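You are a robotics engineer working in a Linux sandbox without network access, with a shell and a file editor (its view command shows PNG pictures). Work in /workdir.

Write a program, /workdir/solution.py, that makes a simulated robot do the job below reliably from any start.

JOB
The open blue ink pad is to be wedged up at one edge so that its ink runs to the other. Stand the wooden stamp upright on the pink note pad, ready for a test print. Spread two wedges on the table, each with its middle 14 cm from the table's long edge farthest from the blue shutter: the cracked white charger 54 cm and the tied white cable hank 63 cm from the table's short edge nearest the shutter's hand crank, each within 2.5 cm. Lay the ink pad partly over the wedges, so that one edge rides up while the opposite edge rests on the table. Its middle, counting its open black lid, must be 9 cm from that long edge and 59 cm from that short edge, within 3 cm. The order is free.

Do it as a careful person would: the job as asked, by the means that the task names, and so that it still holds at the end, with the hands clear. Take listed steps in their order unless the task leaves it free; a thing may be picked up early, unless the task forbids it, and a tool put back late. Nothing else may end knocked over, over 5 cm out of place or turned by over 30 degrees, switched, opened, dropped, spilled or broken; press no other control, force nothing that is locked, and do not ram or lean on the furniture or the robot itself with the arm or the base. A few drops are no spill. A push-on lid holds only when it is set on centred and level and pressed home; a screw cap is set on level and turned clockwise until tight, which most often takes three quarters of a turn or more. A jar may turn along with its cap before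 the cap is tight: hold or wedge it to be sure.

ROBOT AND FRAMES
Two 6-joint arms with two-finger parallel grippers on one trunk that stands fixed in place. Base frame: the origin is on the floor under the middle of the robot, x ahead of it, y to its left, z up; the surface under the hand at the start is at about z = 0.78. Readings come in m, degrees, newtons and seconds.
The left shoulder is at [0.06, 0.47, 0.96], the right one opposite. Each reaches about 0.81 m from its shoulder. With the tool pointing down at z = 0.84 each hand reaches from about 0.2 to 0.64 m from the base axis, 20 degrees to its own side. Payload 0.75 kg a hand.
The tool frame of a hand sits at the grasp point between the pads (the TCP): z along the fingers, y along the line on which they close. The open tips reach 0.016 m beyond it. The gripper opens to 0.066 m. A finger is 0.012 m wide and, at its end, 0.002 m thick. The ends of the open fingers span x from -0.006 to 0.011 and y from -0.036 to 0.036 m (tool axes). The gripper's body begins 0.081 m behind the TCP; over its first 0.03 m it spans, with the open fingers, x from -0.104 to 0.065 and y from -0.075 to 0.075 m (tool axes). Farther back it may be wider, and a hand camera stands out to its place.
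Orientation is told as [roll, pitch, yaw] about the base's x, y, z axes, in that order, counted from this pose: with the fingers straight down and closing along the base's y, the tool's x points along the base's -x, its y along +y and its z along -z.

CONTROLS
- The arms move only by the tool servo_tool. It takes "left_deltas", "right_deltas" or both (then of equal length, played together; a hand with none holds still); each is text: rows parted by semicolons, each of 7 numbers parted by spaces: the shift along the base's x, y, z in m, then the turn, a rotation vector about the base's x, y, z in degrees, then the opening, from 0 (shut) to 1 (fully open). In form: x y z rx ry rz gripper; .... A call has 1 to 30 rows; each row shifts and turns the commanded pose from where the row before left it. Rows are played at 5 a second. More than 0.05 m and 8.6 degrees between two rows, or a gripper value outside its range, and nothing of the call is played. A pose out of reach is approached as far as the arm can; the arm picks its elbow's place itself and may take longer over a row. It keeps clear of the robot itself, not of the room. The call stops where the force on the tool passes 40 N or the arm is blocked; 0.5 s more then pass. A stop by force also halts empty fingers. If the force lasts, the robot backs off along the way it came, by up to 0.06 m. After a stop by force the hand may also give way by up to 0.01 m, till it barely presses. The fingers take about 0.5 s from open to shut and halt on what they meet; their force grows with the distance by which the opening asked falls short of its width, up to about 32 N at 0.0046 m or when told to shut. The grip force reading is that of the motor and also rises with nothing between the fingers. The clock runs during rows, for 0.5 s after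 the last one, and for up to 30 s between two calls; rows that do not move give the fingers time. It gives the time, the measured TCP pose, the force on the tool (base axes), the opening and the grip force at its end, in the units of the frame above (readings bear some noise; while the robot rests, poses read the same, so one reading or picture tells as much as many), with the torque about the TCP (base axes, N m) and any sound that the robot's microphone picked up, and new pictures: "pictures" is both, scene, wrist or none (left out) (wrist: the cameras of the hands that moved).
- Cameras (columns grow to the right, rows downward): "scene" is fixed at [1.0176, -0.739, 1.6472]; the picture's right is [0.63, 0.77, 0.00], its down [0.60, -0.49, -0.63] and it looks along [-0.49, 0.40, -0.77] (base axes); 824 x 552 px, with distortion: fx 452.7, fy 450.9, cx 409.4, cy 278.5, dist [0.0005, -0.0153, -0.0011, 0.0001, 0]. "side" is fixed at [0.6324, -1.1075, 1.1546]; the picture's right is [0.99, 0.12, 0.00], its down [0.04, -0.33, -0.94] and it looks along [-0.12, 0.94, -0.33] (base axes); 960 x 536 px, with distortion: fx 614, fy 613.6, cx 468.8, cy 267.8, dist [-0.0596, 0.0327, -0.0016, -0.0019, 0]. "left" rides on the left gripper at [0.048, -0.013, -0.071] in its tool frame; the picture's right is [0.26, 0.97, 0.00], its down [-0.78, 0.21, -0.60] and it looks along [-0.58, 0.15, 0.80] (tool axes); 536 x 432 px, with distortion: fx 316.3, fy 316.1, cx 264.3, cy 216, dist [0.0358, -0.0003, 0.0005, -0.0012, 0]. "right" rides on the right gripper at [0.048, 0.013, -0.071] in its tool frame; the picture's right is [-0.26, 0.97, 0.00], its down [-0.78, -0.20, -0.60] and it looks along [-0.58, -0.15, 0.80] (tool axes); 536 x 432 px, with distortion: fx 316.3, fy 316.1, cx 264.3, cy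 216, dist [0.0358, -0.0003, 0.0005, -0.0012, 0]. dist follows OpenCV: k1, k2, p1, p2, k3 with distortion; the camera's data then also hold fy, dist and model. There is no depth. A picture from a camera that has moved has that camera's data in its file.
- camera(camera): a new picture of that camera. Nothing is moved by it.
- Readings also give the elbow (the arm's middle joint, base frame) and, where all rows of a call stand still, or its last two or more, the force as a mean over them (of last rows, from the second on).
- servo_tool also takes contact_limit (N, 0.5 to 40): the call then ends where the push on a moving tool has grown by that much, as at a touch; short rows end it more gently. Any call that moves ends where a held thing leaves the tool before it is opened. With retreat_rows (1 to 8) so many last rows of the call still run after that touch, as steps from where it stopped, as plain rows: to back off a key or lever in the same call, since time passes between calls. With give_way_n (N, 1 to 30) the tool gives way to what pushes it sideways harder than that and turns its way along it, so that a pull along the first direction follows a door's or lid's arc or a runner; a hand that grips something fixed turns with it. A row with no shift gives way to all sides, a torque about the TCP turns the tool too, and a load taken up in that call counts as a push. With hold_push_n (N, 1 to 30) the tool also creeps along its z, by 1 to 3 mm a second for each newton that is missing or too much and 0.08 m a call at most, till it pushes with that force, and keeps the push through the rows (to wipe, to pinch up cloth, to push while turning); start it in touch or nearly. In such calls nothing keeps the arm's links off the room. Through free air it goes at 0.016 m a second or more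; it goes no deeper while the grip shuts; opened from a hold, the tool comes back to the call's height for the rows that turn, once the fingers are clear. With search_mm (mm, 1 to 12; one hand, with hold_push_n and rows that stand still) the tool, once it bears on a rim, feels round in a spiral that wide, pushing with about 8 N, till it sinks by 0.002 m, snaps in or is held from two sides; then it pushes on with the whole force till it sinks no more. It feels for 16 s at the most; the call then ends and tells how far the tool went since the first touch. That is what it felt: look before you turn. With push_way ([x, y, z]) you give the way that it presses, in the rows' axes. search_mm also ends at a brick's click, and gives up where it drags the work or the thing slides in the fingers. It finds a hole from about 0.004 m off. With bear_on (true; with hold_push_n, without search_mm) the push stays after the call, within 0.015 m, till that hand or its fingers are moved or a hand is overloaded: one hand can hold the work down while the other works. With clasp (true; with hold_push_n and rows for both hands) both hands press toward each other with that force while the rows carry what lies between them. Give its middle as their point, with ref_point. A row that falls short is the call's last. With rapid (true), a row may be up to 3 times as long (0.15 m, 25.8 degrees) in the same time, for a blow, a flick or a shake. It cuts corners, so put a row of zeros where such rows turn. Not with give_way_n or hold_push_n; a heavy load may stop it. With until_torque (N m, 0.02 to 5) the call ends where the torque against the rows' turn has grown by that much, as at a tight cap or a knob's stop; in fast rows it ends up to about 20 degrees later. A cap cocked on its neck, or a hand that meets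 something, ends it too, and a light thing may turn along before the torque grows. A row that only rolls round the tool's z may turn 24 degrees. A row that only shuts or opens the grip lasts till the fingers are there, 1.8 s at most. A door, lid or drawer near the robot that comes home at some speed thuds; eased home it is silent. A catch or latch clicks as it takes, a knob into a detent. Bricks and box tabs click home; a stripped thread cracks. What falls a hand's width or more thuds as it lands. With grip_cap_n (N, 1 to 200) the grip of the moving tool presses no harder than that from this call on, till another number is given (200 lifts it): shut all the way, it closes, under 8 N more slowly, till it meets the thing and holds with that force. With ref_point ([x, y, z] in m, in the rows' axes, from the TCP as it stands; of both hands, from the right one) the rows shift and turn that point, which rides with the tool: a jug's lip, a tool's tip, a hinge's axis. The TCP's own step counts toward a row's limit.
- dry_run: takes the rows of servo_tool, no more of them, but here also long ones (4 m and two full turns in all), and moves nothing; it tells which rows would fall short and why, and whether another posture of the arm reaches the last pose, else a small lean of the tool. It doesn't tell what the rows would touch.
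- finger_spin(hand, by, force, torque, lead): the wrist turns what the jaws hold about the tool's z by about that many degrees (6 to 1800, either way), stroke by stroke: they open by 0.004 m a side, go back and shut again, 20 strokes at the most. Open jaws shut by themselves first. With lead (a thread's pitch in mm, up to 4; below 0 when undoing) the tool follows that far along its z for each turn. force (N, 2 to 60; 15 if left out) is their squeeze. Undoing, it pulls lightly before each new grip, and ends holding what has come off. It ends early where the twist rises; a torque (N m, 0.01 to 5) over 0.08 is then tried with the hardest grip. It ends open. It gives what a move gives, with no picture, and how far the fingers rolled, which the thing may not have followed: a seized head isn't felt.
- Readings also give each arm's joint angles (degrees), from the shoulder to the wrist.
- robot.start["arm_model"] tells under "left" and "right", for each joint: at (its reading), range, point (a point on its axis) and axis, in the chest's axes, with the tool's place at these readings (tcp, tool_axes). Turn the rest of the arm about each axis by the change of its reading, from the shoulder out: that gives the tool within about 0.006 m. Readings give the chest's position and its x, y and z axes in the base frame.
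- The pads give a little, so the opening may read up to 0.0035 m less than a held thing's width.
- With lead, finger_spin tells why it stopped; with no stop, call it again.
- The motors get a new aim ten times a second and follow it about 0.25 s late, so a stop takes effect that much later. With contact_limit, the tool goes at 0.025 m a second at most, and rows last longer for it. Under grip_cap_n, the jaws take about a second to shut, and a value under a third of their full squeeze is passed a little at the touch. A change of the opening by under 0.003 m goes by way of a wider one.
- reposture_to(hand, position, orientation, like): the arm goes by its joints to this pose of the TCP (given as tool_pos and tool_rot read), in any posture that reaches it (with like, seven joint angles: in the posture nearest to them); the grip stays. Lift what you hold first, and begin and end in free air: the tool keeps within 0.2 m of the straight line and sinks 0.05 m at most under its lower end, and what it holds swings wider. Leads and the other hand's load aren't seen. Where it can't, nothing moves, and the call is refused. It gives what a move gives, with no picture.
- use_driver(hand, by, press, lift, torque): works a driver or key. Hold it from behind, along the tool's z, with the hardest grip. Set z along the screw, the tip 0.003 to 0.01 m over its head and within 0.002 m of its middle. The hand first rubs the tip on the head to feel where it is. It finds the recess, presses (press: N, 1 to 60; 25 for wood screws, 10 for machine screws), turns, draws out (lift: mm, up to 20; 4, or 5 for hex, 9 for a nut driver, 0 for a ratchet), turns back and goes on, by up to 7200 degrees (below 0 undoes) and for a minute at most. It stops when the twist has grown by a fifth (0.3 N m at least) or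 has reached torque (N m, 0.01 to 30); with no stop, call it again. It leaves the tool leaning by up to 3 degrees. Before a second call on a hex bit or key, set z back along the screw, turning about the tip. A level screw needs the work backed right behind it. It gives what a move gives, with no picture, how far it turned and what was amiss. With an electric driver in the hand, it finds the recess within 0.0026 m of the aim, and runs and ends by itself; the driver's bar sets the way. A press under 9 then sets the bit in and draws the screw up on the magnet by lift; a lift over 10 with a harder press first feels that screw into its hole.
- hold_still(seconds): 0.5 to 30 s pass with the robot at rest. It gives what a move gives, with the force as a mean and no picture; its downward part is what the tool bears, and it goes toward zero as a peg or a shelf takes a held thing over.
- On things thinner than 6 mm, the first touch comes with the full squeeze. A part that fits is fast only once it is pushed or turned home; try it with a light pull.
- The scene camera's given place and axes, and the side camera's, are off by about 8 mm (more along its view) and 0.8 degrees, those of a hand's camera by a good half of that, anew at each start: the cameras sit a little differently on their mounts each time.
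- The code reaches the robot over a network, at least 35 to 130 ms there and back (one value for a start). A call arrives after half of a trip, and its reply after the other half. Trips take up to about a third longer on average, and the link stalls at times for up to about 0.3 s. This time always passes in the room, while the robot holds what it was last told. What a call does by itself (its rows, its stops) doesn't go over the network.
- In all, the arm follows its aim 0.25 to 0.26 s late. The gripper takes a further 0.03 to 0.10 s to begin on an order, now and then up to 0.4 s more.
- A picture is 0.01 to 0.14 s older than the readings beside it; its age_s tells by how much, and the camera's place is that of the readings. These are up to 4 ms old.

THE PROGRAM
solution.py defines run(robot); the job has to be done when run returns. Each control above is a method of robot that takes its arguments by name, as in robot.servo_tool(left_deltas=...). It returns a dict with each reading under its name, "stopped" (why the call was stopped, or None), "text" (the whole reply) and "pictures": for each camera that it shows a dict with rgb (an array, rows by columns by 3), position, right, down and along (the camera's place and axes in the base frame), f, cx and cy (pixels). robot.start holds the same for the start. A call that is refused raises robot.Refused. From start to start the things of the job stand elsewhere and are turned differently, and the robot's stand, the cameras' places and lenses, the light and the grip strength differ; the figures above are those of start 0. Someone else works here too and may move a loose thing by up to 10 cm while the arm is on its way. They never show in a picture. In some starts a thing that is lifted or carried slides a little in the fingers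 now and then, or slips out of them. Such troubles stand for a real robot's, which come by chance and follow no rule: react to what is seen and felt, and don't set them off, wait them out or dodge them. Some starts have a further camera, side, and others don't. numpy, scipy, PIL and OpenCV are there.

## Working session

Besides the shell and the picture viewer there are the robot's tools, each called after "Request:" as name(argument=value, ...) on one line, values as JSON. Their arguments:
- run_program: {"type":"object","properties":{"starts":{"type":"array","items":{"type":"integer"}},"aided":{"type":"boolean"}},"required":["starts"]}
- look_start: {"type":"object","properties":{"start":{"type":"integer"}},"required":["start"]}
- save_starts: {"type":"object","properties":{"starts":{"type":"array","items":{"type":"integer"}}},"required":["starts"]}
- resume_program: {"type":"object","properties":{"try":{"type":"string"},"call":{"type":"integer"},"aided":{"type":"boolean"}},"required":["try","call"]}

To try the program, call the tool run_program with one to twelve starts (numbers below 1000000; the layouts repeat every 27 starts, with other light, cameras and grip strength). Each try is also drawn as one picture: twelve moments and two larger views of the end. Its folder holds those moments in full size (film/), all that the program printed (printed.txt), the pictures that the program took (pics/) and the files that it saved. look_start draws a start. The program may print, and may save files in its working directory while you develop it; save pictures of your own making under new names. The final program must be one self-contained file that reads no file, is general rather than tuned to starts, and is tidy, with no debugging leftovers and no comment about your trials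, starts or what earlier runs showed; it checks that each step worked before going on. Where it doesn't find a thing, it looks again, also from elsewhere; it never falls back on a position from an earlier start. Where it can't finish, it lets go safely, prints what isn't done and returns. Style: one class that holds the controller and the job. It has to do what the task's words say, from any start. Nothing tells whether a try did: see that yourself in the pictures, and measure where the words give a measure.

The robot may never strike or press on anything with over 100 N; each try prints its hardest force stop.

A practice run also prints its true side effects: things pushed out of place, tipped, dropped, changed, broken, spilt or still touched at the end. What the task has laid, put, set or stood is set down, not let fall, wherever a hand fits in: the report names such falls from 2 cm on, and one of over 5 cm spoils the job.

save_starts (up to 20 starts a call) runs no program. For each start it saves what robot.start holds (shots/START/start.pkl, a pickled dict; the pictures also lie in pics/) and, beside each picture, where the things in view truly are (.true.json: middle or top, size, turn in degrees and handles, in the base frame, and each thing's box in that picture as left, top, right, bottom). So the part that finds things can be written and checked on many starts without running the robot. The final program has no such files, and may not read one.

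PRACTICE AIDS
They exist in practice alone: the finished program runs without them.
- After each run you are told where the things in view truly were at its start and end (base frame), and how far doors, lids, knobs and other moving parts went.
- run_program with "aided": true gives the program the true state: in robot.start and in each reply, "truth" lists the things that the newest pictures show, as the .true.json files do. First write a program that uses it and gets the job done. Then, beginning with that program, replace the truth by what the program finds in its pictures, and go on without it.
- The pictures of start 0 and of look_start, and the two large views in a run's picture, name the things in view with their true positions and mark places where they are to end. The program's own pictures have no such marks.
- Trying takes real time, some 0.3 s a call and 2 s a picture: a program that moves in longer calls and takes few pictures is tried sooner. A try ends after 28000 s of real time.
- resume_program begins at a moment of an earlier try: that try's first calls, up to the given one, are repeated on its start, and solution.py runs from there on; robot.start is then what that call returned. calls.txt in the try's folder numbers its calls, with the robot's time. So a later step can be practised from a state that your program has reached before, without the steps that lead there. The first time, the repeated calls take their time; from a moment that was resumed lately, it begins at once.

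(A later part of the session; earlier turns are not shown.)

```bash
    j=S.InkPadJob(r); j.centre=np.r_[T['packing table']['top'][:2],0]
    for k,(n,dy) in NAMES.items():
        t=T[n]; j.poses[k]=np.r_[np.r_[t['centre'][:2],t['foot_top_z'][0]]-j.centre,0,0,np.radians(t['yaw']+dy)]
    j.poses['box']=np.r_[j.poses['pad'][:2],.78,0,0,0]
    j.poses['stack']=np.array([.093,-.321,.78,0,0,.05])
    return j
if __name__=='__main__':
  for s in range(int(sys.argv[1]),int(sys.argv[2])):
    j=setup(s); t=time.time(); log=[]
    def transfer(plan,goals):
        p,R=plan.pick; a=plan.arm; st=j.poses[plan.name]
        ch=S.axes_of(plan.goal)@S.axes_of(st).T
        p2,R2=ch@(p-st[:3])+plan.goal[:3],ch@R
        q=np.degrees(j.posture(a,p,R)); q2=np.degrees(j.posture(a,p2,R2))
        log.append(f"{plan.name[:3]}{'*' if goals!=j.goals else ''} {a.name[0]} c{plan.cost:.1f} lean{np.degrees(np.arccos(-R[2,2])):.0f} roll{np.degrees(np.arcsin(R[2,1])):.0f} J3 {q[2]:.0f}/{q2[2]:.0f} J6 {q[5]:.0f}/{q2[5]:.0f} yaw{np.degrees(plan.goal[5]):.0f}")
        j.poses[plan.name]=plan.goal
    j.transfer=transfer
    for k in range(8):
        if not j.undone() or not j.step(): break
    print(s,' | '.join(log),j.undone(),round(time.time()-t,1),flush=True)
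EOF
python3 t17.py 0 14 > v/o1 2>&1 & python3 t17.py 14 27 > v/o2 2>&1; wait; cat v/o1 v/o2
```

```text
0 cha l c0.6 lean13 roll0 J3 52/79 J6 -145/-32 yaw90 | han r c0.6 lean10 roll7 J3 49/66 J6 49/64 yaw0 | sta r c0.0 lean0 roll0 J3 79/138 J6 -16/-8 yaw60 | pad l c0.4 lean0 roll0 J3 118/98 J6 40/81 yaw0 [] 3.2
1 cha r c1.5 lean33 roll-7 J3 58/51 J6 82/-55 yaw270 | han l c2.1 lean39 roll0 J3 50/63 J6 67/88 yaw0 | sta r c0.1 lean13 roll0 J3 58/107 J6 -16/15 yaw44 | pad l c0.3 lean0 roll0 J3 75/69 J6 28/67 yaw0 [] 2.1
2 cha r c1.5 lean27 roll-7 J3 73/41 J6 73/-46 yaw270 | han r c1.3 lean33 roll0 J3 46/73 J6 57/83 yaw0 | sta r c0.1 lean13 roll0 J3 57/109 J6 2/-24 yaw-73 | pad l c0.3 lean0 roll0 J3 85/69 J6 35/67 yaw0 [] 1.5
3 han l c0.1 lean0 roll0 J3 67/87 J6 28/55 yaw0 | sta r c0.0 lean0 roll0 J3 70/75 J6 -18/10 yaw264 ['charger', 'pad'] 4.1
4 cha r c2.0 lean40 roll-7 J3 69/44 J6 71/-42 yaw270 | han l c0.1 lean0 roll0 J3 69/86 J6 41/55 yaw0 | sta r c0.0 lean0 roll0 J3 105/120 J6 20/-2 yaw258 | pad l c0.3 lean0 roll0 J3 116/110 J6 12/81 yaw0 [] 2.1
5 cha r c3.0 lean40 roll-7 J3 56/43 J6 32/-15 yaw247 | han r c0.9 lean26 roll0 J3 54/48 J6 53/70 yaw0 | sta r c0.0 lean0 roll0 J3 77/60 J6 8/6 yaw-83 | pad l c0.3 lean0 roll0 J3 88/84 J6 17/67 yaw0 [] 2.0
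6 cha r c1.2 lean27 roll7 J3 96/52 J6 23/130 yaw90 | han r c0.3 lean7 roll0 J3 69/49 J6 46/53 yaw0 | sta r c0.0 lean0 roll0 J3 59/131 J6 7/12 yaw-31 | pad l c0.3 lean0 roll0 J3 85/70 J6 35/67 yaw0 [] 2.3
7 cha r c1.4 lean27 roll-7 J3 97/44 J6 66/-39 yaw90 | han l c1.1 lean26 roll0 J3 44/81 J6 60/81 yaw0 | sta r c0.0 lean0 roll0 J3 98/72 J6 -11/-4 yaw286 | pad l c0.3 lean0 roll0 J3 97/92 J6 24/74 yaw0 [] 2.4
8 cha r c1.8 lean21 roll-7 J3 40/53 J6 -63/-54 yaw101 | han l c0.6 lean20 roll0 J3 55/59 J6 59/71 yaw0 | sta r c0.0 lean0 roll0 J3 114/125 J6 -7/-5 yaw99 | pad l c0.3 lean0 roll0 J3 75/78 J6 33/74 yaw0 [] 2.4
9 cha r c2.8 lean40 roll-7 J3 69/43 J6 81/-15 yaw247 | sta r c0.0 lean0 roll0 J3 91/111 J6 -21/14 yaw111 ['hank', 'pad'] 3.0
10 han r c0.2 lean7 roll0 J3 60/64 J6 47/59 yaw0 | sta r c0.0 lean0 roll0 J3 78/116 J6 -9/9 yaw242 ['charger', 'pad'] 3.1
11 cha r c1.5 lean27 roll-7 J3 44/43 J6 18/-39 yaw90 | han l c0.3 lean7 roll0 J3 54/67 J6 63/58 yaw0 | sta r c0.0 lean0 roll0 J3 70/122 J6 -6/-18 yaw152 | pad l c0.3 lean0 roll0 J3 96/92 J6 25/74 yaw0 [] 2.5
12 cha r c1.4 lean33 roll0 J3 71/47 J6 49/131 yaw90 | han r c0.4 lean10 roll7 J3 56/55 J6 34/58 yaw0 | sta r c0.0 lean0 roll0 J3 84/125 J6 -16/16 yaw301 | pad l c0.3 lean0 roll0 J3 106/92 J6 37/74 yaw0 [] 2.3
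13 cha r c0.6 lean20 roll0 J3 74/48 J6 26/-41 yaw90 | sta r c0.0 lean7 roll0 J3 62/115 J6 11/-30 yaw151 ['hank', 'pad'] 2.2
14 cha r c1.1 lean26 roll0 J3 52/50 J6 132/-39 yaw90 | han r c0.3 lean7 roll0 J3 90/55 J6 56/65 yaw0 | sta r c0.0 lean0 roll0 J3 93/121 J6 -22/13 yaw347 | pad l c0.3 lean0 roll0 J3 94/98 J6 30/81 yaw0 [] 2.7
15 cha r c2.9 lean40 roll-7 J3 91/43 J6 -93/-15 yaw247 | sta r c0.0 lean0 roll0 J3 58/124 J6 11/6 yaw288 | han r c0.9 lean15 roll7 J3 48/47 J6 43/59 yaw0 | pad l c0.3 lean0 roll0 J3 97/84 J6 31/67 yaw0 [] 2.6
16 cha r c1.4 lean33 roll0 J3 77/47 J6 -25/131 yaw90 | han r c1.9 lean39 roll0 J3 49/67 J6 72/94 yaw0 | sta r c0.1 lean7 roll0 J3 64/128 J6 -0/45 yaw187 | pad l c0.3 lean0 roll0 J3 100/92 J6 32/74 yaw0 [] 2.2
17 cha r c2.1 lean33 roll-7 J3 46/46 J6 -70/-63 yaw101 | han l c0.4 lean7 roll0 J3 51/67 J6 45/58 yaw0 | sta r c0.3 lean20 roll0 J3 75/100 J6 27/-47 yaw192 | pad l c0.3 lean0 roll0 J3 98/92 J6 23/74 yaw0 [] 3.5
18 han l c0.9 lean15 roll-7 J3 63/42 J6 45/65 yaw0 | sta r c0.0 lean0 roll0 J3 74/113 J6 -12/-10 yaw242 ['charger', 'pad'] 2.8
19 cha r c2.1 lean40 roll-7 J3 77/44 J6 88/-42 yaw270 | han l c0.7 lean15 roll-7 J3 48/101 J6 46/67 yaw0 | sta r c0.0 lean0 roll0 J3 87/106 J6 -19/24 yaw111 | pad l c0.3 lean0 roll0 J3 99/110 J6 24/81 yaw0 [] 2.6
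20 cha r c1.9 lean33 roll-7 J3 45/66 J6 24/-73 yaw101 | han r c0.4 lean0 roll0 J3 75/57 J6 45/54 yaw0 | sta r c0.0 lean0 roll0 J3 75/114 J6 -7/-2 yaw-13 | pad l c0.3 lean0 roll0 J3 68/78 J6 30/74 yaw0 [] 2.7
21 cha r c3.0 lean40 roll7 J3 54/48 J6 -108/-29 yaw67 | han r c0.8 lean15 roll7 J3 64/49 J6 45/59 yaw0 | sta r c0.0 lean0 roll0 J3 83/115 J6 21/3 yaw175 | pad l c0.3 lean0 roll0 J3 107/85 J6 34/69 yaw0 [] 3.2
22 cha l c1.9 lean33 roll-7 J3 44/51 J6 138/-35 yaw90 | han r c0.5 lean13 roll0 J3 50/60 J6 55/71 yaw0 | sta r c0.0 lean0 roll0 J3 83/115 J6 6/-24 yaw90 | pad l c0.4 lean0 roll0 J3 118/98 J6 40/81 yaw0 [] 2.8
23 cha l c1.5 lean21 roll-7 J3 55/83 J6 139/31 yaw180 | sta r c0.0 lean0 roll0 J3 88/126 J6 24/-19 yaw14 ['hank', 'pad'] 3.0
24 cha r c1.5 lean27 roll-7 J3 97/43 J6 1/-39 yaw90 | han r c1.9 lean39 roll0 J3 49/67 J6 61/94 yaw0 | sta r c0.0 lean0 roll0 J3 75/113 J6 0/19 yaw73 | pad l c0.3 lean0 roll0 J3 67/92 J6 25/74 yaw0 [] 2.2
25 cha r c2.4 lean33 roll7 J3 61/43 J6 -93/147 yaw79 | han r c0.9 lean15 roll-7 J3 59/50 J6 51/-120 yaw180 | sta r c0.0 lean0 roll0 J3 78/123 J6 2/-18 yaw-56 | pad l c0.3 lean0 roll0 J3 106/85 J6 34/68 yaw0 [] 2.8
26 cha l c1.8 lean33 roll-7 J3 42/101 J6 33/-91 yaw270 | han l c0.2 lean7 roll0 J3 57/67 J6 40/58 yaw0 | sta r c0.2 lean13 roll0 J3 59/104 J6 10/17 yaw145 | pad l c0.3 lean0 roll0 J3 102/92 J6 16/74 yaw0 [] 1.3
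```

```bash
cd /workdir; ls; wc -l src/*; cat build.sh; cat src/a_head.py src/b_geom.py
```

```text
__pycache__
build.sh
exp
geo.py
kin.py
loc.py
mont.py
pics
runs
shots
sol.py
solution.py
src
start0
summ.py
t1.py
t10.py
t11.py
t12.py
t13.py
t14.py
t15.py
t16.py
t17.py
t2.py
t3.py
t4.py
t5.py
t6.py
t7.py
t8.py
t9.py
v
vis.py
   26 src/a_head.py
  112 src/b_geom.py
  213 src/c_table.py
  178 src/d_things.py
  538 src/e_job.py
 1067 total
#!/bin/bash
cd /workdir
cat src/a_head.py src/b_geom.py src/c_table.py src/d_things.py src/e_job.py > solution.py
cp solution.py sol.py
[ -n "$1" ] && cat "$@" >> solution.py
python3 -m py_compile solution.py
from types import SimpleNamespace

import cv2
import numpy as np
from scipy.ndimage import map_coordinates
from scipy.optimize import least_squares, minimize
from scipy.spatial.transform import Rotation

TABLE_Z = 0.78
TABLE = np.array([0.76, 1.22])
MAP_STEP = 0.002
UP = np.array([0.0, 0.0, 1.0])
TOOL_DOWN = np.diag([-1.0, 1.0, -1.0])
FULL_OPENING = 0.066
TIP = np.array([0.003, 0.0, 0.016])
JOINTS = [0, 1, 3, 4, 5, 6]
FRICTION_LAG = np.radians([0.17, 0.85, 0.3, 0.2, 0.27, 0.25])

REACH = 0.597
HAND_LENGTH = 0.2
BOX_HEIGHT = 0.061
PAD_TILT = np.radians(17.5)

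# Where the middles belong, in the table's frame: its origin is under the table's middle, its axes are the base's.
CORNER = TABLE / 2 * (-1, 1)
TARGETS = {'charger': CORNER + (0.14, -0.54), 'hank': CORNER + (0.14, -0.63), 'pad': CORNER + (0.09, -0.59)}

# ---------------------------------------------------------------- geometry

def turn(vector):
    return cv2.Rodrigues(np.asarray(vector, float))[0]


def yawed(angle):
    return turn(UP * angle)


def turn_between(a, b):
    """Rotation vector that takes orientation a to orientation b."""
    return Rotation.from_matrix(b @ a.T).as_rotvec()


def grid(low, high, step, z):
    x, y = np.meshgrid(np.arange(low[0], high[0], step), np.arange(low[1], high[1], step), indexing='ij')
    return np.stack([x, y, np.full_like(x, z)], -1)


def tool_pose(arm, q):
    """TCP position, tool axes and Jacobian for the joint angles q."""
    R, t, axes, points = np.eye(3), np.zeros(3), [], []
    for axis, point, angle in zip(arm.axes, arm.points, q - arm.q0):
        axes.append(R @ axis)
        points.append(R @ point + t)
        joint = turn(axis * angle)
        t, R = t + R @ (point - joint @ point), R @ joint
    p = R @ arm.p0 + t
    return p, R @ arm.R0, np.c_[np.cross(axes, p - np.array(points)), axes].T


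def joint_angles(arm, p, R, q):
    """Joint angles near q that put the tool at the pose, or as near to it as they get."""
    for _ in range(40):
        at, axes, jacobian = tool_pose(arm, q)
        miss = np.r_[p - at, turn_between(axes, R)]
        if abs(miss).max() < 1e-5:
            break
        step = jacobian.T @ np.linalg.solve(jacobian @ jacobian.T + 1e-4 * np.eye(6), miss)
        q = q + step * min(1.0, 0.4 / abs(step).max())
        q[2] = max(q[2], 0.4)
    return q


def error_kernel(arm, postures, others):
    """Covariance between the errors of the read tool pose in two lists of postures."""
    def causes(q):
        _, R, jacobian = tool_pose(arm, q)
        return np.c_[jacobian * (0.01, 0.01, 0.01, 0.03, 0.03, 0.03), 0.012 * np.eye(6, 3),
                     np.kron(np.diag([0.008, 0.03]), R)]

    shared = np.concatenate([causes(q) for q in postures]) @ np.concatenate([causes(q) for q in others]).T
    apart = (np.array(postures)[:, None] - np.array(others)) / (0.6, 0.6, 0.8, 1.0, 1.0, 1.5)
    return shared + np.kron(np.exp(-0.5 * (apart ** 2).sum(2)), np.diag(np.repeat([0.002, 0.008], 3) ** 2))


# ---------------------------------------------------------------- cameras

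def make_view(picture):
    u, _, vt = np.linalg.svd(np.array([picture['right'], picture['down'], picture['along']], float).T)
    rgb = np.asarray(picture['rgb'])[..., :3].astype(np.float32)
    return SimpleNamespace(R=u @ vt, C=np.array(picture['position'], float), rgb=rgb, memo={},
                           f=np.array([picture['f'], picture.get('fy', picture['f'])], float),
                           c=np.array([picture['cx'], picture['cy']], float),
                           dist=np.array(picture.get('dist', np.zeros(5)), float))


def moved(view, R, C):
    return SimpleNamespace(**{**vars(view), 'R': R, 'C': C})


def project(view, points):
    local = (np.asarray(points, float) - view.C) @ view.R
    depth = np.maximum(local[..., 2], 1e-3)
    x, y = np.clip(local[..., 0] / depth, -1.6, 1.6), np.clip(local[..., 1] / depth, -1.6, 1.6)
    k1, k2, p1, p2, k3 = view.dist
    r2 = x * x + y * y
    k = 1 + r2 * (k1 + r2 * (k2 + r2 * k3))
    bent = np.stack([x * k + 2 * p1 * x * y + p2 * (r2 + 2 * x * x), y * k + p1 * (r2 + 2 * y * y) + 2 * p2 * x * y], -1)
    return bent * view.f + view.c


def rays(view, pixels):
    matrix = np.array([[view.f[0], 0, view.c[0]], [0, view.f[1], view.c[1]], [0, 0, 1]])
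    flat = cv2.undistortPoints(np.asarray(pixels, float).reshape(-1, 1, 2), matrix, view.dist).reshape(-1, 2)
    return np.c_[flat, np.ones(len(flat))] @ view.R.T


def on_plane(view, pixels, z):
    along = rays(view, pixels)
    return view.C + along * ((z - view.C[2]) / along[:, 2])[:, None]


def inside(view, pixels, margin=2):
    return ((pixels >= margin) & (pixels < np.array(view.rgb.shape[1::-1]) - 1 - margin)).all(-1)


def sample(image, pixels):
    """Values of the image at a two-dimensional array of pixels."""
    pixels = np.asarray(pixels, np.float32)
    return cv2.remap(image, pixels[..., 0], pixels[..., 1], cv2.INTER_LINEAR, borderMode=cv2.BORDER_REPLICATE)


def tones(view, blur=0.6):
    """Log brightness, redness (over green) and yellowness (green over blue) of each pixel."""
    if blur not in view.memo:
        r, g, b = np.moveaxis(np.log(cv2.GaussianBlur(view.rgb, (0, 0), blur) + 6), 2, 0)
        view.memo[blur] = np.dstack([(r + g + b) / 3, r - g, g - b])
    return view.memo[blur]
```

```bash
cd /workdir; cat src/c_table.py src/d_things.py
```

```text
# ---------------------------------------------------------------- the table as a reference

GROUND = grid(0.006 - TABLE / 2, TABLE / 2 - 0.006, MAP_STEP, TABLE_Z)


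def table_edge(view, axis, sign, reach):
    """Pixels along one edge of the table top, sought within reach of where the view expects it."""
    along = np.linspace(-0.48, 0.48, 160) * TABLE[1 - axis]
    across = np.arange(-reach - 0.04, reach + 0.015, 0.001)
    points = np.full((len(along), len(across), 3), TABLE_Z)
    points[..., axis] = sign * (TABLE[axis] / 2 + across)
    points[..., 1 - axis] = along[:, None]
    pixels = project(view, points)
    seen = inside(view, pixels)
    strip = cv2.blur(sample(tones(view), pixels), (1, 3))
    change = np.linalg.norm((strip - np.median(strip[:, :30], 1)[:, None]) / (0.45, 0.10, 0.16), axis=2)
    off_table = cv2.blur(np.clip(2 * change - 0.8, 0, 1), (11, 1))
    gain = (np.roll(off_table, -6, 1) - 1.5 * np.roll(off_table, 6, 1)).clip(0)
    gain *= np.roll(seen, -6, 1) & np.roll(seen, 12, 1) & (abs(across) <= reach)
    rows, best, line = np.arange(len(along)), 4.0, None
    for slope in np.linspace(-0.8, 0.8, 51) * reach:
        columns = np.arange(len(across)) + np.round(slope * along / 0.001).astype(int)[:, None]
        columns = columns.clip(0, len(across) - 1)
        total = np.take_along_axis(gain, columns, 1).sum(0)
        if total.max() > best:
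            best, line = total.max(), columns[:, total.argmax()]
    if line is None:
        return np.zeros((0, 2))
    near = (line[:, None] + np.arange(-5, 6)).clip(0, len(across) - 1)
    colour = np.exp(strip[..., :1]) * (strip * (0, 1, 1) + (1, 0, 0))
    steep = np.take_along_axis(np.linalg.norm(np.gradient(colour, axis=1), axis=2), near, 1)
    weight = (steep - 0.5 * steep.max(1, keepdims=True)).clip(1e-9)
    edge = (pixels[rows[:, None], near] * weight[..., None]).sum(1) / weight.sum(1)[:, None]
    return edge[gain[rows, line] > 0.4]


def find_table(view):
    """The view re-posed in the table's frame, and that frame's origin in the base frame; None without a table."""
    step = 0.004
    ground = grid((0.0, -0.95), (1.3, 0.95), step, TABLE_Z)
    pixels = project(view, ground)
    top, seen = sample(tones(view), pixels), inside(view, pixels)
    wood = np.median(top[seen & (abs(ground[..., 0] - 0.6) < 0.2) & (abs(ground[..., 1]) < 0.4)], 0)
    like = np.exp(-0.5 * (((top - wood) / (0.7, 0.08, 0.14)) ** 2).sum(2))
    window = tuple(int(n) for n in TABLE[::-1] / step)
    cover = cv2.boxFilter(np.where(seen, like - 0.45, 0), -1, window, borderType=cv2.BORDER_CONSTANT)
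    x = np.r_[np.zeros(4), ground[np.unravel_index(cover.argmax(), cover.shape)][:2]]

    def posed(x):
        return moved(view, turn(x[:3]) @ view.R, view.C - (x[4], x[5], x[3]))

    def misses(x):
        e = [on_plane(posed(x), edge, TABLE_Z)[:, axis] * sign - TABLE[axis] / 2 for axis, sign, edge in edges]
        e = np.concatenate(e) / 0.002
        return np.r_[0.3 * e / (1 + e * e) ** 0.25, x[:3] / 0.012, x[3] / 0.008]

    for reach in (0.07, 0.03, 0.012):
        edges = [(axis, sign, table_edge(posed(x), axis, sign, reach)) for axis in (0, 1) for sign in (-1, 1)]
        edges = [edge for edge in edges if len(edge[2]) > 5]
        if len(edges) < 3:
            return None
        x = least_squares(misses, x, x_scale=0.01).x
    return posed(x), np.r_[x[4:], 0]


def wood_tones(view, blur=0.6):
    """Tones counted from those of the bare table top in this view."""
    if 'wood' not in view.memo:
        pixels = project(view, GROUND[::2, ::2])
        tone = sample(tones(view), pixels)[inside(view, pixels)]
        if len(tone) < 50:
            tone = tones(view).reshape(-1, 3)
        view.memo['wood'] = np.median(tone[tone[:, 2] > np.percentile(tone[:, 2], 90) - 0.15], 0)
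    return tones(view, blur) - view.memo['wood']


def top_view(view, ground):
    """Log brightness of the table top as if seen from above, and a mask of where it is bare wood."""
    if 'bare' not in view.memo:
        tone = wood_tones(view, 1.0)
        bare = ((tone > (-0.9, -0.09, -0.15)) & (tone < (0.55, 0.2, 0.25))).all(2)
        view.memo['bare'] = cv2.erode(bare.astype(np.float32), np.ones((5, 5)))
        view.memo['levels'] = [tones(view, blur)[..., 0].copy() for blur in (0.3, 1.0, 2.0, 4.0)]
    pixels = project(view, ground).astype(np.float32)
    a, b = np.gradient(pixels, axis=(0, 1))
    level = np.log2(np.sqrt(abs(a[..., 0] * b[..., 1] - a[..., 1] * b[..., 0])).clip(1, 8))
    light = sum(sample(image, pixels) * (1 - abs(level - k)).clip(0) for k, image in enumerate(view.memo['levels']))
    steep = np.linalg.norm(ground - view.C, axis=2) < 3.2 * (view.C[2] - TABLE_Z)
    return light, ((sample(view.memo['bare'], pixels) > 0.99) & inside(view, pixels) & steep).astype(np.float32)


def grain(light, mask, fine, coarse):
    """The wood's grain between two scales, freed of shading and contrast."""
    def smooth(image, sigma):
        return cv2.GaussianBlur(image * mask, (0, 0), sigma) / (cv2.GaussianBlur(mask, (0, 0), sigma) + 1e-4)

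    band = smooth(light, fine) - smooth(light, coarse)
    return band / np.sqrt(smooth(band * band, 2 * coarse) + 0.008 ** 2)


def locate(view, table_map, pivot, doubt):
    """The view's true pose, from matching the grain that it shows with the table's map; None without a match.

    The given pose is doubted by doubt = (radians, metres), with turns taken about the pivot.
    """
    i, j = np.nonzero(top_view(view, GROUND[::4, ::4])[1])
    if len(i) < 60:
        return None
    window = np.s_[max(4 * i.min() - 30, 0):4 * i.max() + 30, max(4 * j.min() - 30, 0):4 * j.max() + 30]
    ground, map_light, map_mask = GROUND[window], table_map[0][window], table_map[1][window]
    prior = np.diag(np.repeat(doubt, 3) ** -2.0)

    def posed(x):
        return moved(view, turn(x[:3]) @ view.R, pivot + turn(x[:3]) @ (view.C - pivot) + x[3:])

    def flow(x, points, ways):
        """How far the points on the table shift in the given ways with each part of the pose."""
        sight = points - posed(x).C
        normal = np.c_[ways, -(ways * sight[:, :2]).sum(1) / sight[:, 2]]
        return np.c_[np.cross(points - pivot - x[3:], normal), normal]

    def match_patches(x):
        light, mask = top_view(posed(x), ground)
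        seen, known = grain(light, mask, 1.2, 6) * mask, np.pad(grain(map_light, map_mask, 1.2, 6) * map_mask, 32)
        stride, points, shifts = int(np.clip(np.sqrt(mask.sum() / 120), 6, 20)), [], []
        for i in range(0, seen.shape[0] - 32, stride):
            for j in range(0, seen.shape[1] - 40, stride):
                if mask[i:i + 32, j:j + 40].mean() > 0.5:
                    fit = cv2.matchTemplate(known[i:i + 96, j:j + 104], seen[i:i + 32, j:j + 40], cv2.TM_CCORR)
                    points.append(ground[i + 16, j + 20])
                    shifts.append(np.unravel_index(fit.argmax(), fit.shape))
        if len(points) < 4:
            return x
        spread = np.array([0.002, 0.004])
        shifts = (np.array(shifts) - 32) * MAP_STEP / spread
        slopes = np.stack([flow(x, np.array(points), np.tile(way, (len(points), 1))) for way in np.eye(2) / spread], 1)
        random, trials = np.random.default_rng(0), []
        for _ in range(150):
            use = random.choice(len(points), 2, replace=False)
            for _ in range(3):
                J = slopes[use].reshape(-1, 6)
                step = np.linalg.solve(J.T @ J + prior, J.T @ shifts[use].ravel() - prior @ x)
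                miss = np.linalg.norm(slopes @ step - shifts, axis=1)
                use = miss < 2.5
            trials.append((np.exp(-miss ** 2 / 4).sum() - 0.1 * (x + step) @ prior @ (x + step), x + step))
        return max(trials, key=lambda trial: trial[0])[1]

    def align(x, fine, coarse):
        light, mask = top_view(posed(x), ground)
        mask *= map_mask
        use = cv2.erode(mask, np.ones((3, 3))) > 0
        use[::2] = False
        if use.sum() < 400:
            return x, 0.0
        seen, known = grain(light, mask, fine, coarse)[use], grain(map_light, mask, fine, coarse)
        layers, sight = [known, *np.gradient(known, MAP_STEP)], (ground[use] - posed(x).C) @ posed(x).R
        for _ in range(8):
            now = posed(x)
            along = sight @ now.R.T
            hits = now.C + along * ((TABLE_Z - now.C[2]) / along[:, 2])[:, None]
            cells = (hits[:, :2] - ground[0, 0, :2]).T / MAP_STEP
            found = np.stack([map_coordinates(layer, cells, order=1) for layer in layers], 1)
            J, miss = flow(x, hits, found[:, 1:]), seen - found[:, 0]
            weight = 1 / (1 + (miss / 0.8) ** 2) / (10 * fine ** 2)
            x = x + 1.3 * np.linalg.solve(J.T @ (J * weight[:, None]) + prior, J.T @ (weight * miss) - prior @ x)
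        return x, np.corrcoef(seen, found[:, 0])[0, 1]

    for spin in (None, 0.0, 0.07, -0.07):
        x = np.zeros(6) if spin is None else match_patches(np.r_[0, 0, spin, 0, 0, 0])
        for fine, coarse in ((2.5, 10), (1.2, 6), (1.2, 6)):
            x, likeness = align(x, fine, coarse)
        view.memo['likeness'] = likeness
        if likeness > (0.8 if spin is None else 0.7) and x @ prior @ x < 60:
            return posed(x)
    return None


def find_mount(view, opening):
    """A hand camera's true pose in the tool frame, from the outline of the open fingers; None if it is unclear."""
    corner_a, corner_b = np.array([0.0084, opening / 2 + 0.0004, 0.0169]), np.array([-0.0018, opening / 2, 0.0161])
    outline = [(corner_a + (0.0051, 0.0106, -0.025), corner_a), (corner_a, corner_b),
               (corner_b, corner_b + (-0.0137, 0.0036, -0.04))]
    share = np.linspace(0.08, 0.92, 24)[:, None]
    lines = np.array([(a + share * (b - a)) * (1, side, 1) for side in (-1, 1) for a, b in outline])
    way = np.gradient(project(view, lines), axis=1)
    outward = way[..., ::-1] * (1, -1) / np.linalg.norm(way, axis=2, keepdims=True)
    outward = (outward * np.repeat([1, -1], 3)[:, None, None]).reshape(-1, 2)
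    points = lines.reshape(-1, 3)

    def posed(x):
        return moved(view, turn(x[:3]) @ view.R, view.C + x[3:])

    slope = np.dstack(np.gradient(tones(view, 2.0)[..., 0])[::-1]).clip(-0.08, 0.08)
    steps = np.arange(-0.012, 0.0121, 0.001)
    shifts = np.stack(np.meshgrid(steps, steps, 1.4 * steps), -1).reshape(-1, 1, 3) @ view.R.T
    fit = (sample(slope, project(view, points - shifts)) * outward).sum((1, 2))
    x = np.r_[np.zeros(3), shifts[fit.argmax(), 0]]
    light = np.exp(tones(view)[..., 0])
    for reach in (5, 2.5):
        probes = project(posed(x), points)[:, None] + np.arange(-reach, reach, 0.25)[:, None] * outward[:, None]
        rise = np.gradient(sample(light, probes), axis=1)
        weight = (rise - 0.6 * rise.max(1, keepdims=True)).clip(1e-9)[..., None]
        edges = (probes * weight).sum(1) / weight.sum(1)

        def misses(x):
            e = ((project(posed(x), points) - edges) * outward).sum(1) / 0.5
            return np.r_[0.5 * e / (1 + e * e) ** 0.25, x[:3] / 0.006, x[3:] / 0.004]

        x = least_squares(misses, x, x_scale=0.003).x
    view.memo['mount'] = (abs(misses(x)[:-6]) < 0.6).mean(), x
    return posed(x) if (abs(misses(x)[:-6]) < 0.6).mean() > 0.8 else None



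# ---------------------------------------------------------------- the things and how they look

def face(length, width, z, x=0.0, y=0.0):
    """Points that fill a level rectangle."""
    a, b = np.meshgrid(np.linspace(-0.5, 0.5, 6), np.linspace(-0.5, 0.5, 6))
    return np.c_[x + length * a.ravel(), y + width * b.ravel(), np.full(a.size, z)]


def rim(length, width, z, x=0.0, y=0.0):
    """Points along the sides of a level rectangle."""
    share, end = np.linspace(-0.42, 0.42, 8), np.full(8, 0.5)
    return np.c_[x + length * np.r_[share, share, end, -end], y + width * np.r_[end, -end, share, share], np.full(32, z)]


def hoop(length, width, z, x=0.0):
    """Points along a level ellipse."""
    angle = np.arange(16) * np.pi / 8
    return np.c_[x + length / 2 * np.cos(angle), width / 2 * np.sin(angle), np.full(16, z)]


def loops(z):
    return np.r_[hoop(0.038, 0.018, z, -0.022), hoop(0.038, 0.018, z, 0.022)]


# A thing's origin is the middle of its underside, and fingers close along its y. Its solids are (middle, size).
# Its looks are (colour, weight, points); under a negative weight the points should not show the colour.
MODELS = {
    'stack': SimpleNamespace(
        solids=[((0, 0, 0.061), (0.145, 0.19, 0.122))],
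        looks=[('lit carton', 2, np.r_[face(0.11, 0.15, 0.122), rim(0.128, 0.168, 0.122)]),
               ('carton', 1, rim(0.125, 0.165, 0.004)), ('lit carton', -1, rim(0.145, 0.185, 0.122))]),
    'box': SimpleNamespace(solids=[((0, 0, BOX_HEIGHT / 2), (0.085, 0.135, BOX_HEIGHT))]),
    'pad': SimpleNamespace(
        solids=[((0, 0, 0.008), (0.11, 0.144, 0.016))], grip=(0, -0.002, 0.014), width=0.002, opening=0.02,
        looks=[('felt', 2, np.r_[face(0.09, 0.05, 0.014, y=-0.037), rim(0.103, 0.063, 0.014, y=-0.037)]),
               ('felt', -1, rim(0.109, 0.069, 0.016, y=-0.037)), ('grey', 1, rim(0.105, 0.065, 0.006, y=0.037))]),
    'sheet': SimpleNamespace(
        solids=[((0, 0, 0), (0.208, 0.146, 0.001))],
        looks=[('paper', 2, np.r_[face(0.17, 0.11, 0), rim(0.196, 0.134, 0)]), ('paper', -1, rim(0.208, 0.146, 0))]),
    'notes': SimpleNamespace(
        solids=[((0, 0, 0.005), (0.076, 0.076, 0.01))],
        looks=[('pink', 2, np.r_[face(0.06, 0.06, 0.01), rim(0.074, 0.074, 0.01), rim(0.074, 0.074, 0.002)]),
               ('pink', -1, rim(0.11, 0.11, 0.005))]),
    'stamp': SimpleNamespace(
        solids=[((0, 0, 0.01), (0.062, 0.032, 0.02)), ((0, 0, 0.049), (0.031, 0.031, 0.058))],
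        grip=(0, 0, 0.062), width=0.031, opening=0.06,
        looks=[('orange', 2, np.r_[hoop(0.013, 0.013, 0.034), hoop(0.024, 0.024, 0.05), hoop(0.029, 0.029, 0.062),
                                   hoop(0.02, 0.02, 0.072)]),
               ('orange', 1.5, np.r_[rim(0.059, 0.029, 0.018), rim(0.058, 0.028, 0.006)]),
               ('orange', -1, hoop(0.085, 0.085, 0.07))]),
    'charger': SimpleNamespace(
        solids=[((-0.009, 0, 0.013), (0.052, 0.046, 0.026)), ((0.026, 0, 0.013), (0.018, 0.03, 0.006))],
        grip=(-0.009, 0, 0.013), width=0.046, opening=0.066, crest=rim(0.052, 0.046, 0.026, -0.009),
        looks=[('white', 2, np.r_[face(0.036, 0.03, 0.026, -0.009), rim(0.046, 0.04, 0.025, -0.009)]),
               ('grey', 1, rim(0.049, 0.043, 0.005, -0.009)), ('white', -1, rim(0.055, 0.049, 0.024, -0.009)),
               ('light', -1, rim(0.11, 0.1, 0.013, -0.009)),
               ('grey', 0.3, np.linspace((0.021, 0.0095, 0.013), (0.033, 0.0095, 0.013), 8))]),
    'hank': SimpleNamespace(
        solids=[((0, 0, 0.008), (0.088, 0.026, 0.016))],
        grip=(0, 0, 0.008), width=0.02, opening=0.05, crest=hoop(0.086, 0.024, 0.015),
        looks=[('light', 2, np.r_[loops(0.013), loops(0.005)]), ('grey', 1, np.r_[loops(0.014), loops(0.003)]),
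               ('light', -0.5, face(0.004, 0.012, 0.015)), ('light', -1, rim(0.115, 0.055, 0.008))]),
}


def colours(view):
    """Evidence, from -1 to 1, for each colour at each pixel; 0 where the view is hidden."""
    if 'colours' not in view.memo:
        def ramp(value, none, full):
            return ((value - none) / (full - none)).clip(0, 1)

        light, red, yellow = np.moveaxis(wood_tones(view), 2, 0)
        grey = ramp(yellow, -0.05, -0.13) * ramp(abs(red + 0.05), 0.13, 0.07)
        carton = ramp(red, -0.11, -0.18) * ramp(yellow, -0.65, -0.55)
        found = {'grey': grey, 'white': grey * ramp(light, 0.4, 0.7), 'light': grey * ramp(light, 0.0, 0.35),
                 'carton': carton, 'lit carton': carton * ramp(light, 0.45, 0.7), 'felt': ramp(yellow, -0.4, -0.6),
                 'paper': ramp(light, 0.3, 0.55) * ramp(red, -0.18, -0.11),
                 'pink': ramp(red, 0.05, 0.16) * ramp(yellow, -0.06, -0.2),
                 'orange': ramp(red, 0.035, 0.11) * ramp(yellow, -0.18, -0.08)}
        view.memo['colours'] = {name: 2 * share - 1 for name, share in found.items()}
    return view.memo['colours']


def blanked(view, bodies):
    """A copy of the view with no evidence where these convex bodies lie."""
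    shown = np.ones(view.rgb.shape[:2], np.float32)
    for points in bodies:
        points = points[(points - view.C) @ view.R[:, 2] > 0.015]
        if len(points) > 2:
            cv2.fillConvexPoly(shown, cv2.convexHull(np.round(project(view, points)).astype(np.int32)), 0.0)
    evidence = {name: image * shown for name, image in colours(view).items()}
    return SimpleNamespace(**{**vars(view), 'memo': {**view.memo, 'colours': evidence}})


def axes_of(pose):
    """Axes of a pose, which is (x, y, z, roll, pitch, yaw)."""
    return Rotation.from_euler('xyz', np.asarray(pose)[..., 3:]).as_matrix()


def likeness(view, name, poses, every=1):
    """How well the view shows the thing at each pose, at most 1."""
    axes, total = axes_of(poses).transpose(0, 2, 1), 0
    for colour, weight, points in MODELS[name].looks:
        pixels = project(view, poses[:, None, :3] + points[::every] @ axes).astype(np.float32)
        total += weight * cv2.remap(colours(view)[colour], pixels, None, cv2.INTER_LINEAR).mean(1)
    return total / sum(abs(weight) for _, weight, _ in MODELS[name].looks)


def refine(view, name, pose, spread, rounds=9):
    """The best likeness within some spread of a pose, and the pose that has it."""
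    random, scatter = np.random.default_rng(0), np.diag(np.square(spread))
    for _ in range(rounds):
        poses = random.multivariate_normal(pose, scatter, 160)
        best = poses[np.argsort(likeness(view, name, poses))[-20:]]
        pose, scatter = best.mean(0), 0.3 * scatter + 0.7 * np.cov(best.T)
    return likeness(view, name, pose[None])[0], pose


def search(view, name, low, high, rest):
    """The best likeness of a thing between two corners, and the pose that has it; rest is (z, roll, pitch)."""
    colour, _, points = MODELS[name].looks[0]
    places, middle = grid(low, high, 0.007, rest[0]), axes_of([0, 0, *rest, 0]) @ points.mean(0)
    pixels = project(view, places + middle[2] * UP)
    nearby = sample(cv2.dilate(colours(view)[colour], np.ones((7, 7))), pixels)
    places = places[(nearby > 0.3) & inside(view, pixels)]
    places = places[::len(places) // 1300 + 1]
    poses = np.concatenate([np.c_[places - yawed(yaw) @ (middle * (1, 1, 0)), np.tile((*rest[1:], yaw), (len(places), 1))]
                            for yaw in np.radians(np.arange(0, 360, 15))])
    if len(poses):
        poses = poses[np.argsort(-likeness(view, name, poses, every=3))]
    results = []
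    while len(poses) and len(results) < 6:
        results.append(refine(view, name, poses[0], (0.004, 0.004, 0, 0, 0, 0.12)))
        apart = poses - poses[0]
        poses = poses[(np.linalg.norm(apart[:, :2], axis=1) > 0.03) | (np.cos(apart[:, 5]) < 0.75)]
    results = [(fit, pose) for fit, pose in results if (abs(pose[:2]) < TABLE / 2 - 0.02).all()]
    return max(results, key=lambda result: result[0], default=(-1.0, None))


# ---------------------------------------------------------------- room for the hand

def block(middle, size, step=0.025):
    """Points that fill a box."""
    ticks = [m + s * np.linspace(-0.5, 0.5, int(s / step) + 2) for m, s in zip(middle, size)]
    return np.stack(np.meshgrid(*ticks), -1).reshape(-1, 3)


def bodies(name, pose):
    return [block(*solid) @ axes_of(pose).T + pose[:3] for solid in MODELS[name].solids]


def solids(name, pose):
    return [(pose[:3] + axes_of(pose) @ middle, axes_of(pose), np.array(size) / 2) for middle, size in MODELS[name].solids]


def fingers(opening):
    """Points of each finger in the tool frame."""
    points = np.array([(x, opening / 2 + y, 0.016 - 0.066 * s) for s in np.linspace(0, 1, 8)
                       for x in np.linspace(-0.003 - 0.024 * s, 0.009 + 0.02 * s, 3) for y in (0, 0.002 + 0.028 * s)])
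    return [points, points * (1, -1, 1)]


PALM = np.concatenate([block((0, 0, -0.08), (0.06, 0.15, 0.04)), block((0.054, 0, -0.08), (0.03, 0.05, 0.026)),
                       block((-0.078, 0, -0.118), (0.056, 0.048, 0.044)), block((0, 0, -0.17), (0.07, 0.07, 0.13), 0.035)])


def gap(points, obstacles):
    """Distance from the points to the nearest of the boxes."""
    return min((np.linalg.norm((abs((points - middle) @ axes) - half).clip(0), axis=1).min()
                for middle, axes, half in obstacles), default=1.0)


def hand_gap(p, R, opening, obstacles):
    """Room around a hand; its fingertips may come down to the table."""
    palm = PALM @ R.T + p
    return min(gap(np.r_[np.concatenate(fingers(opening)) @ R.T + p, palm], obstacles), palm[:, 2].min() - TABLE_Z - 0.005)
```

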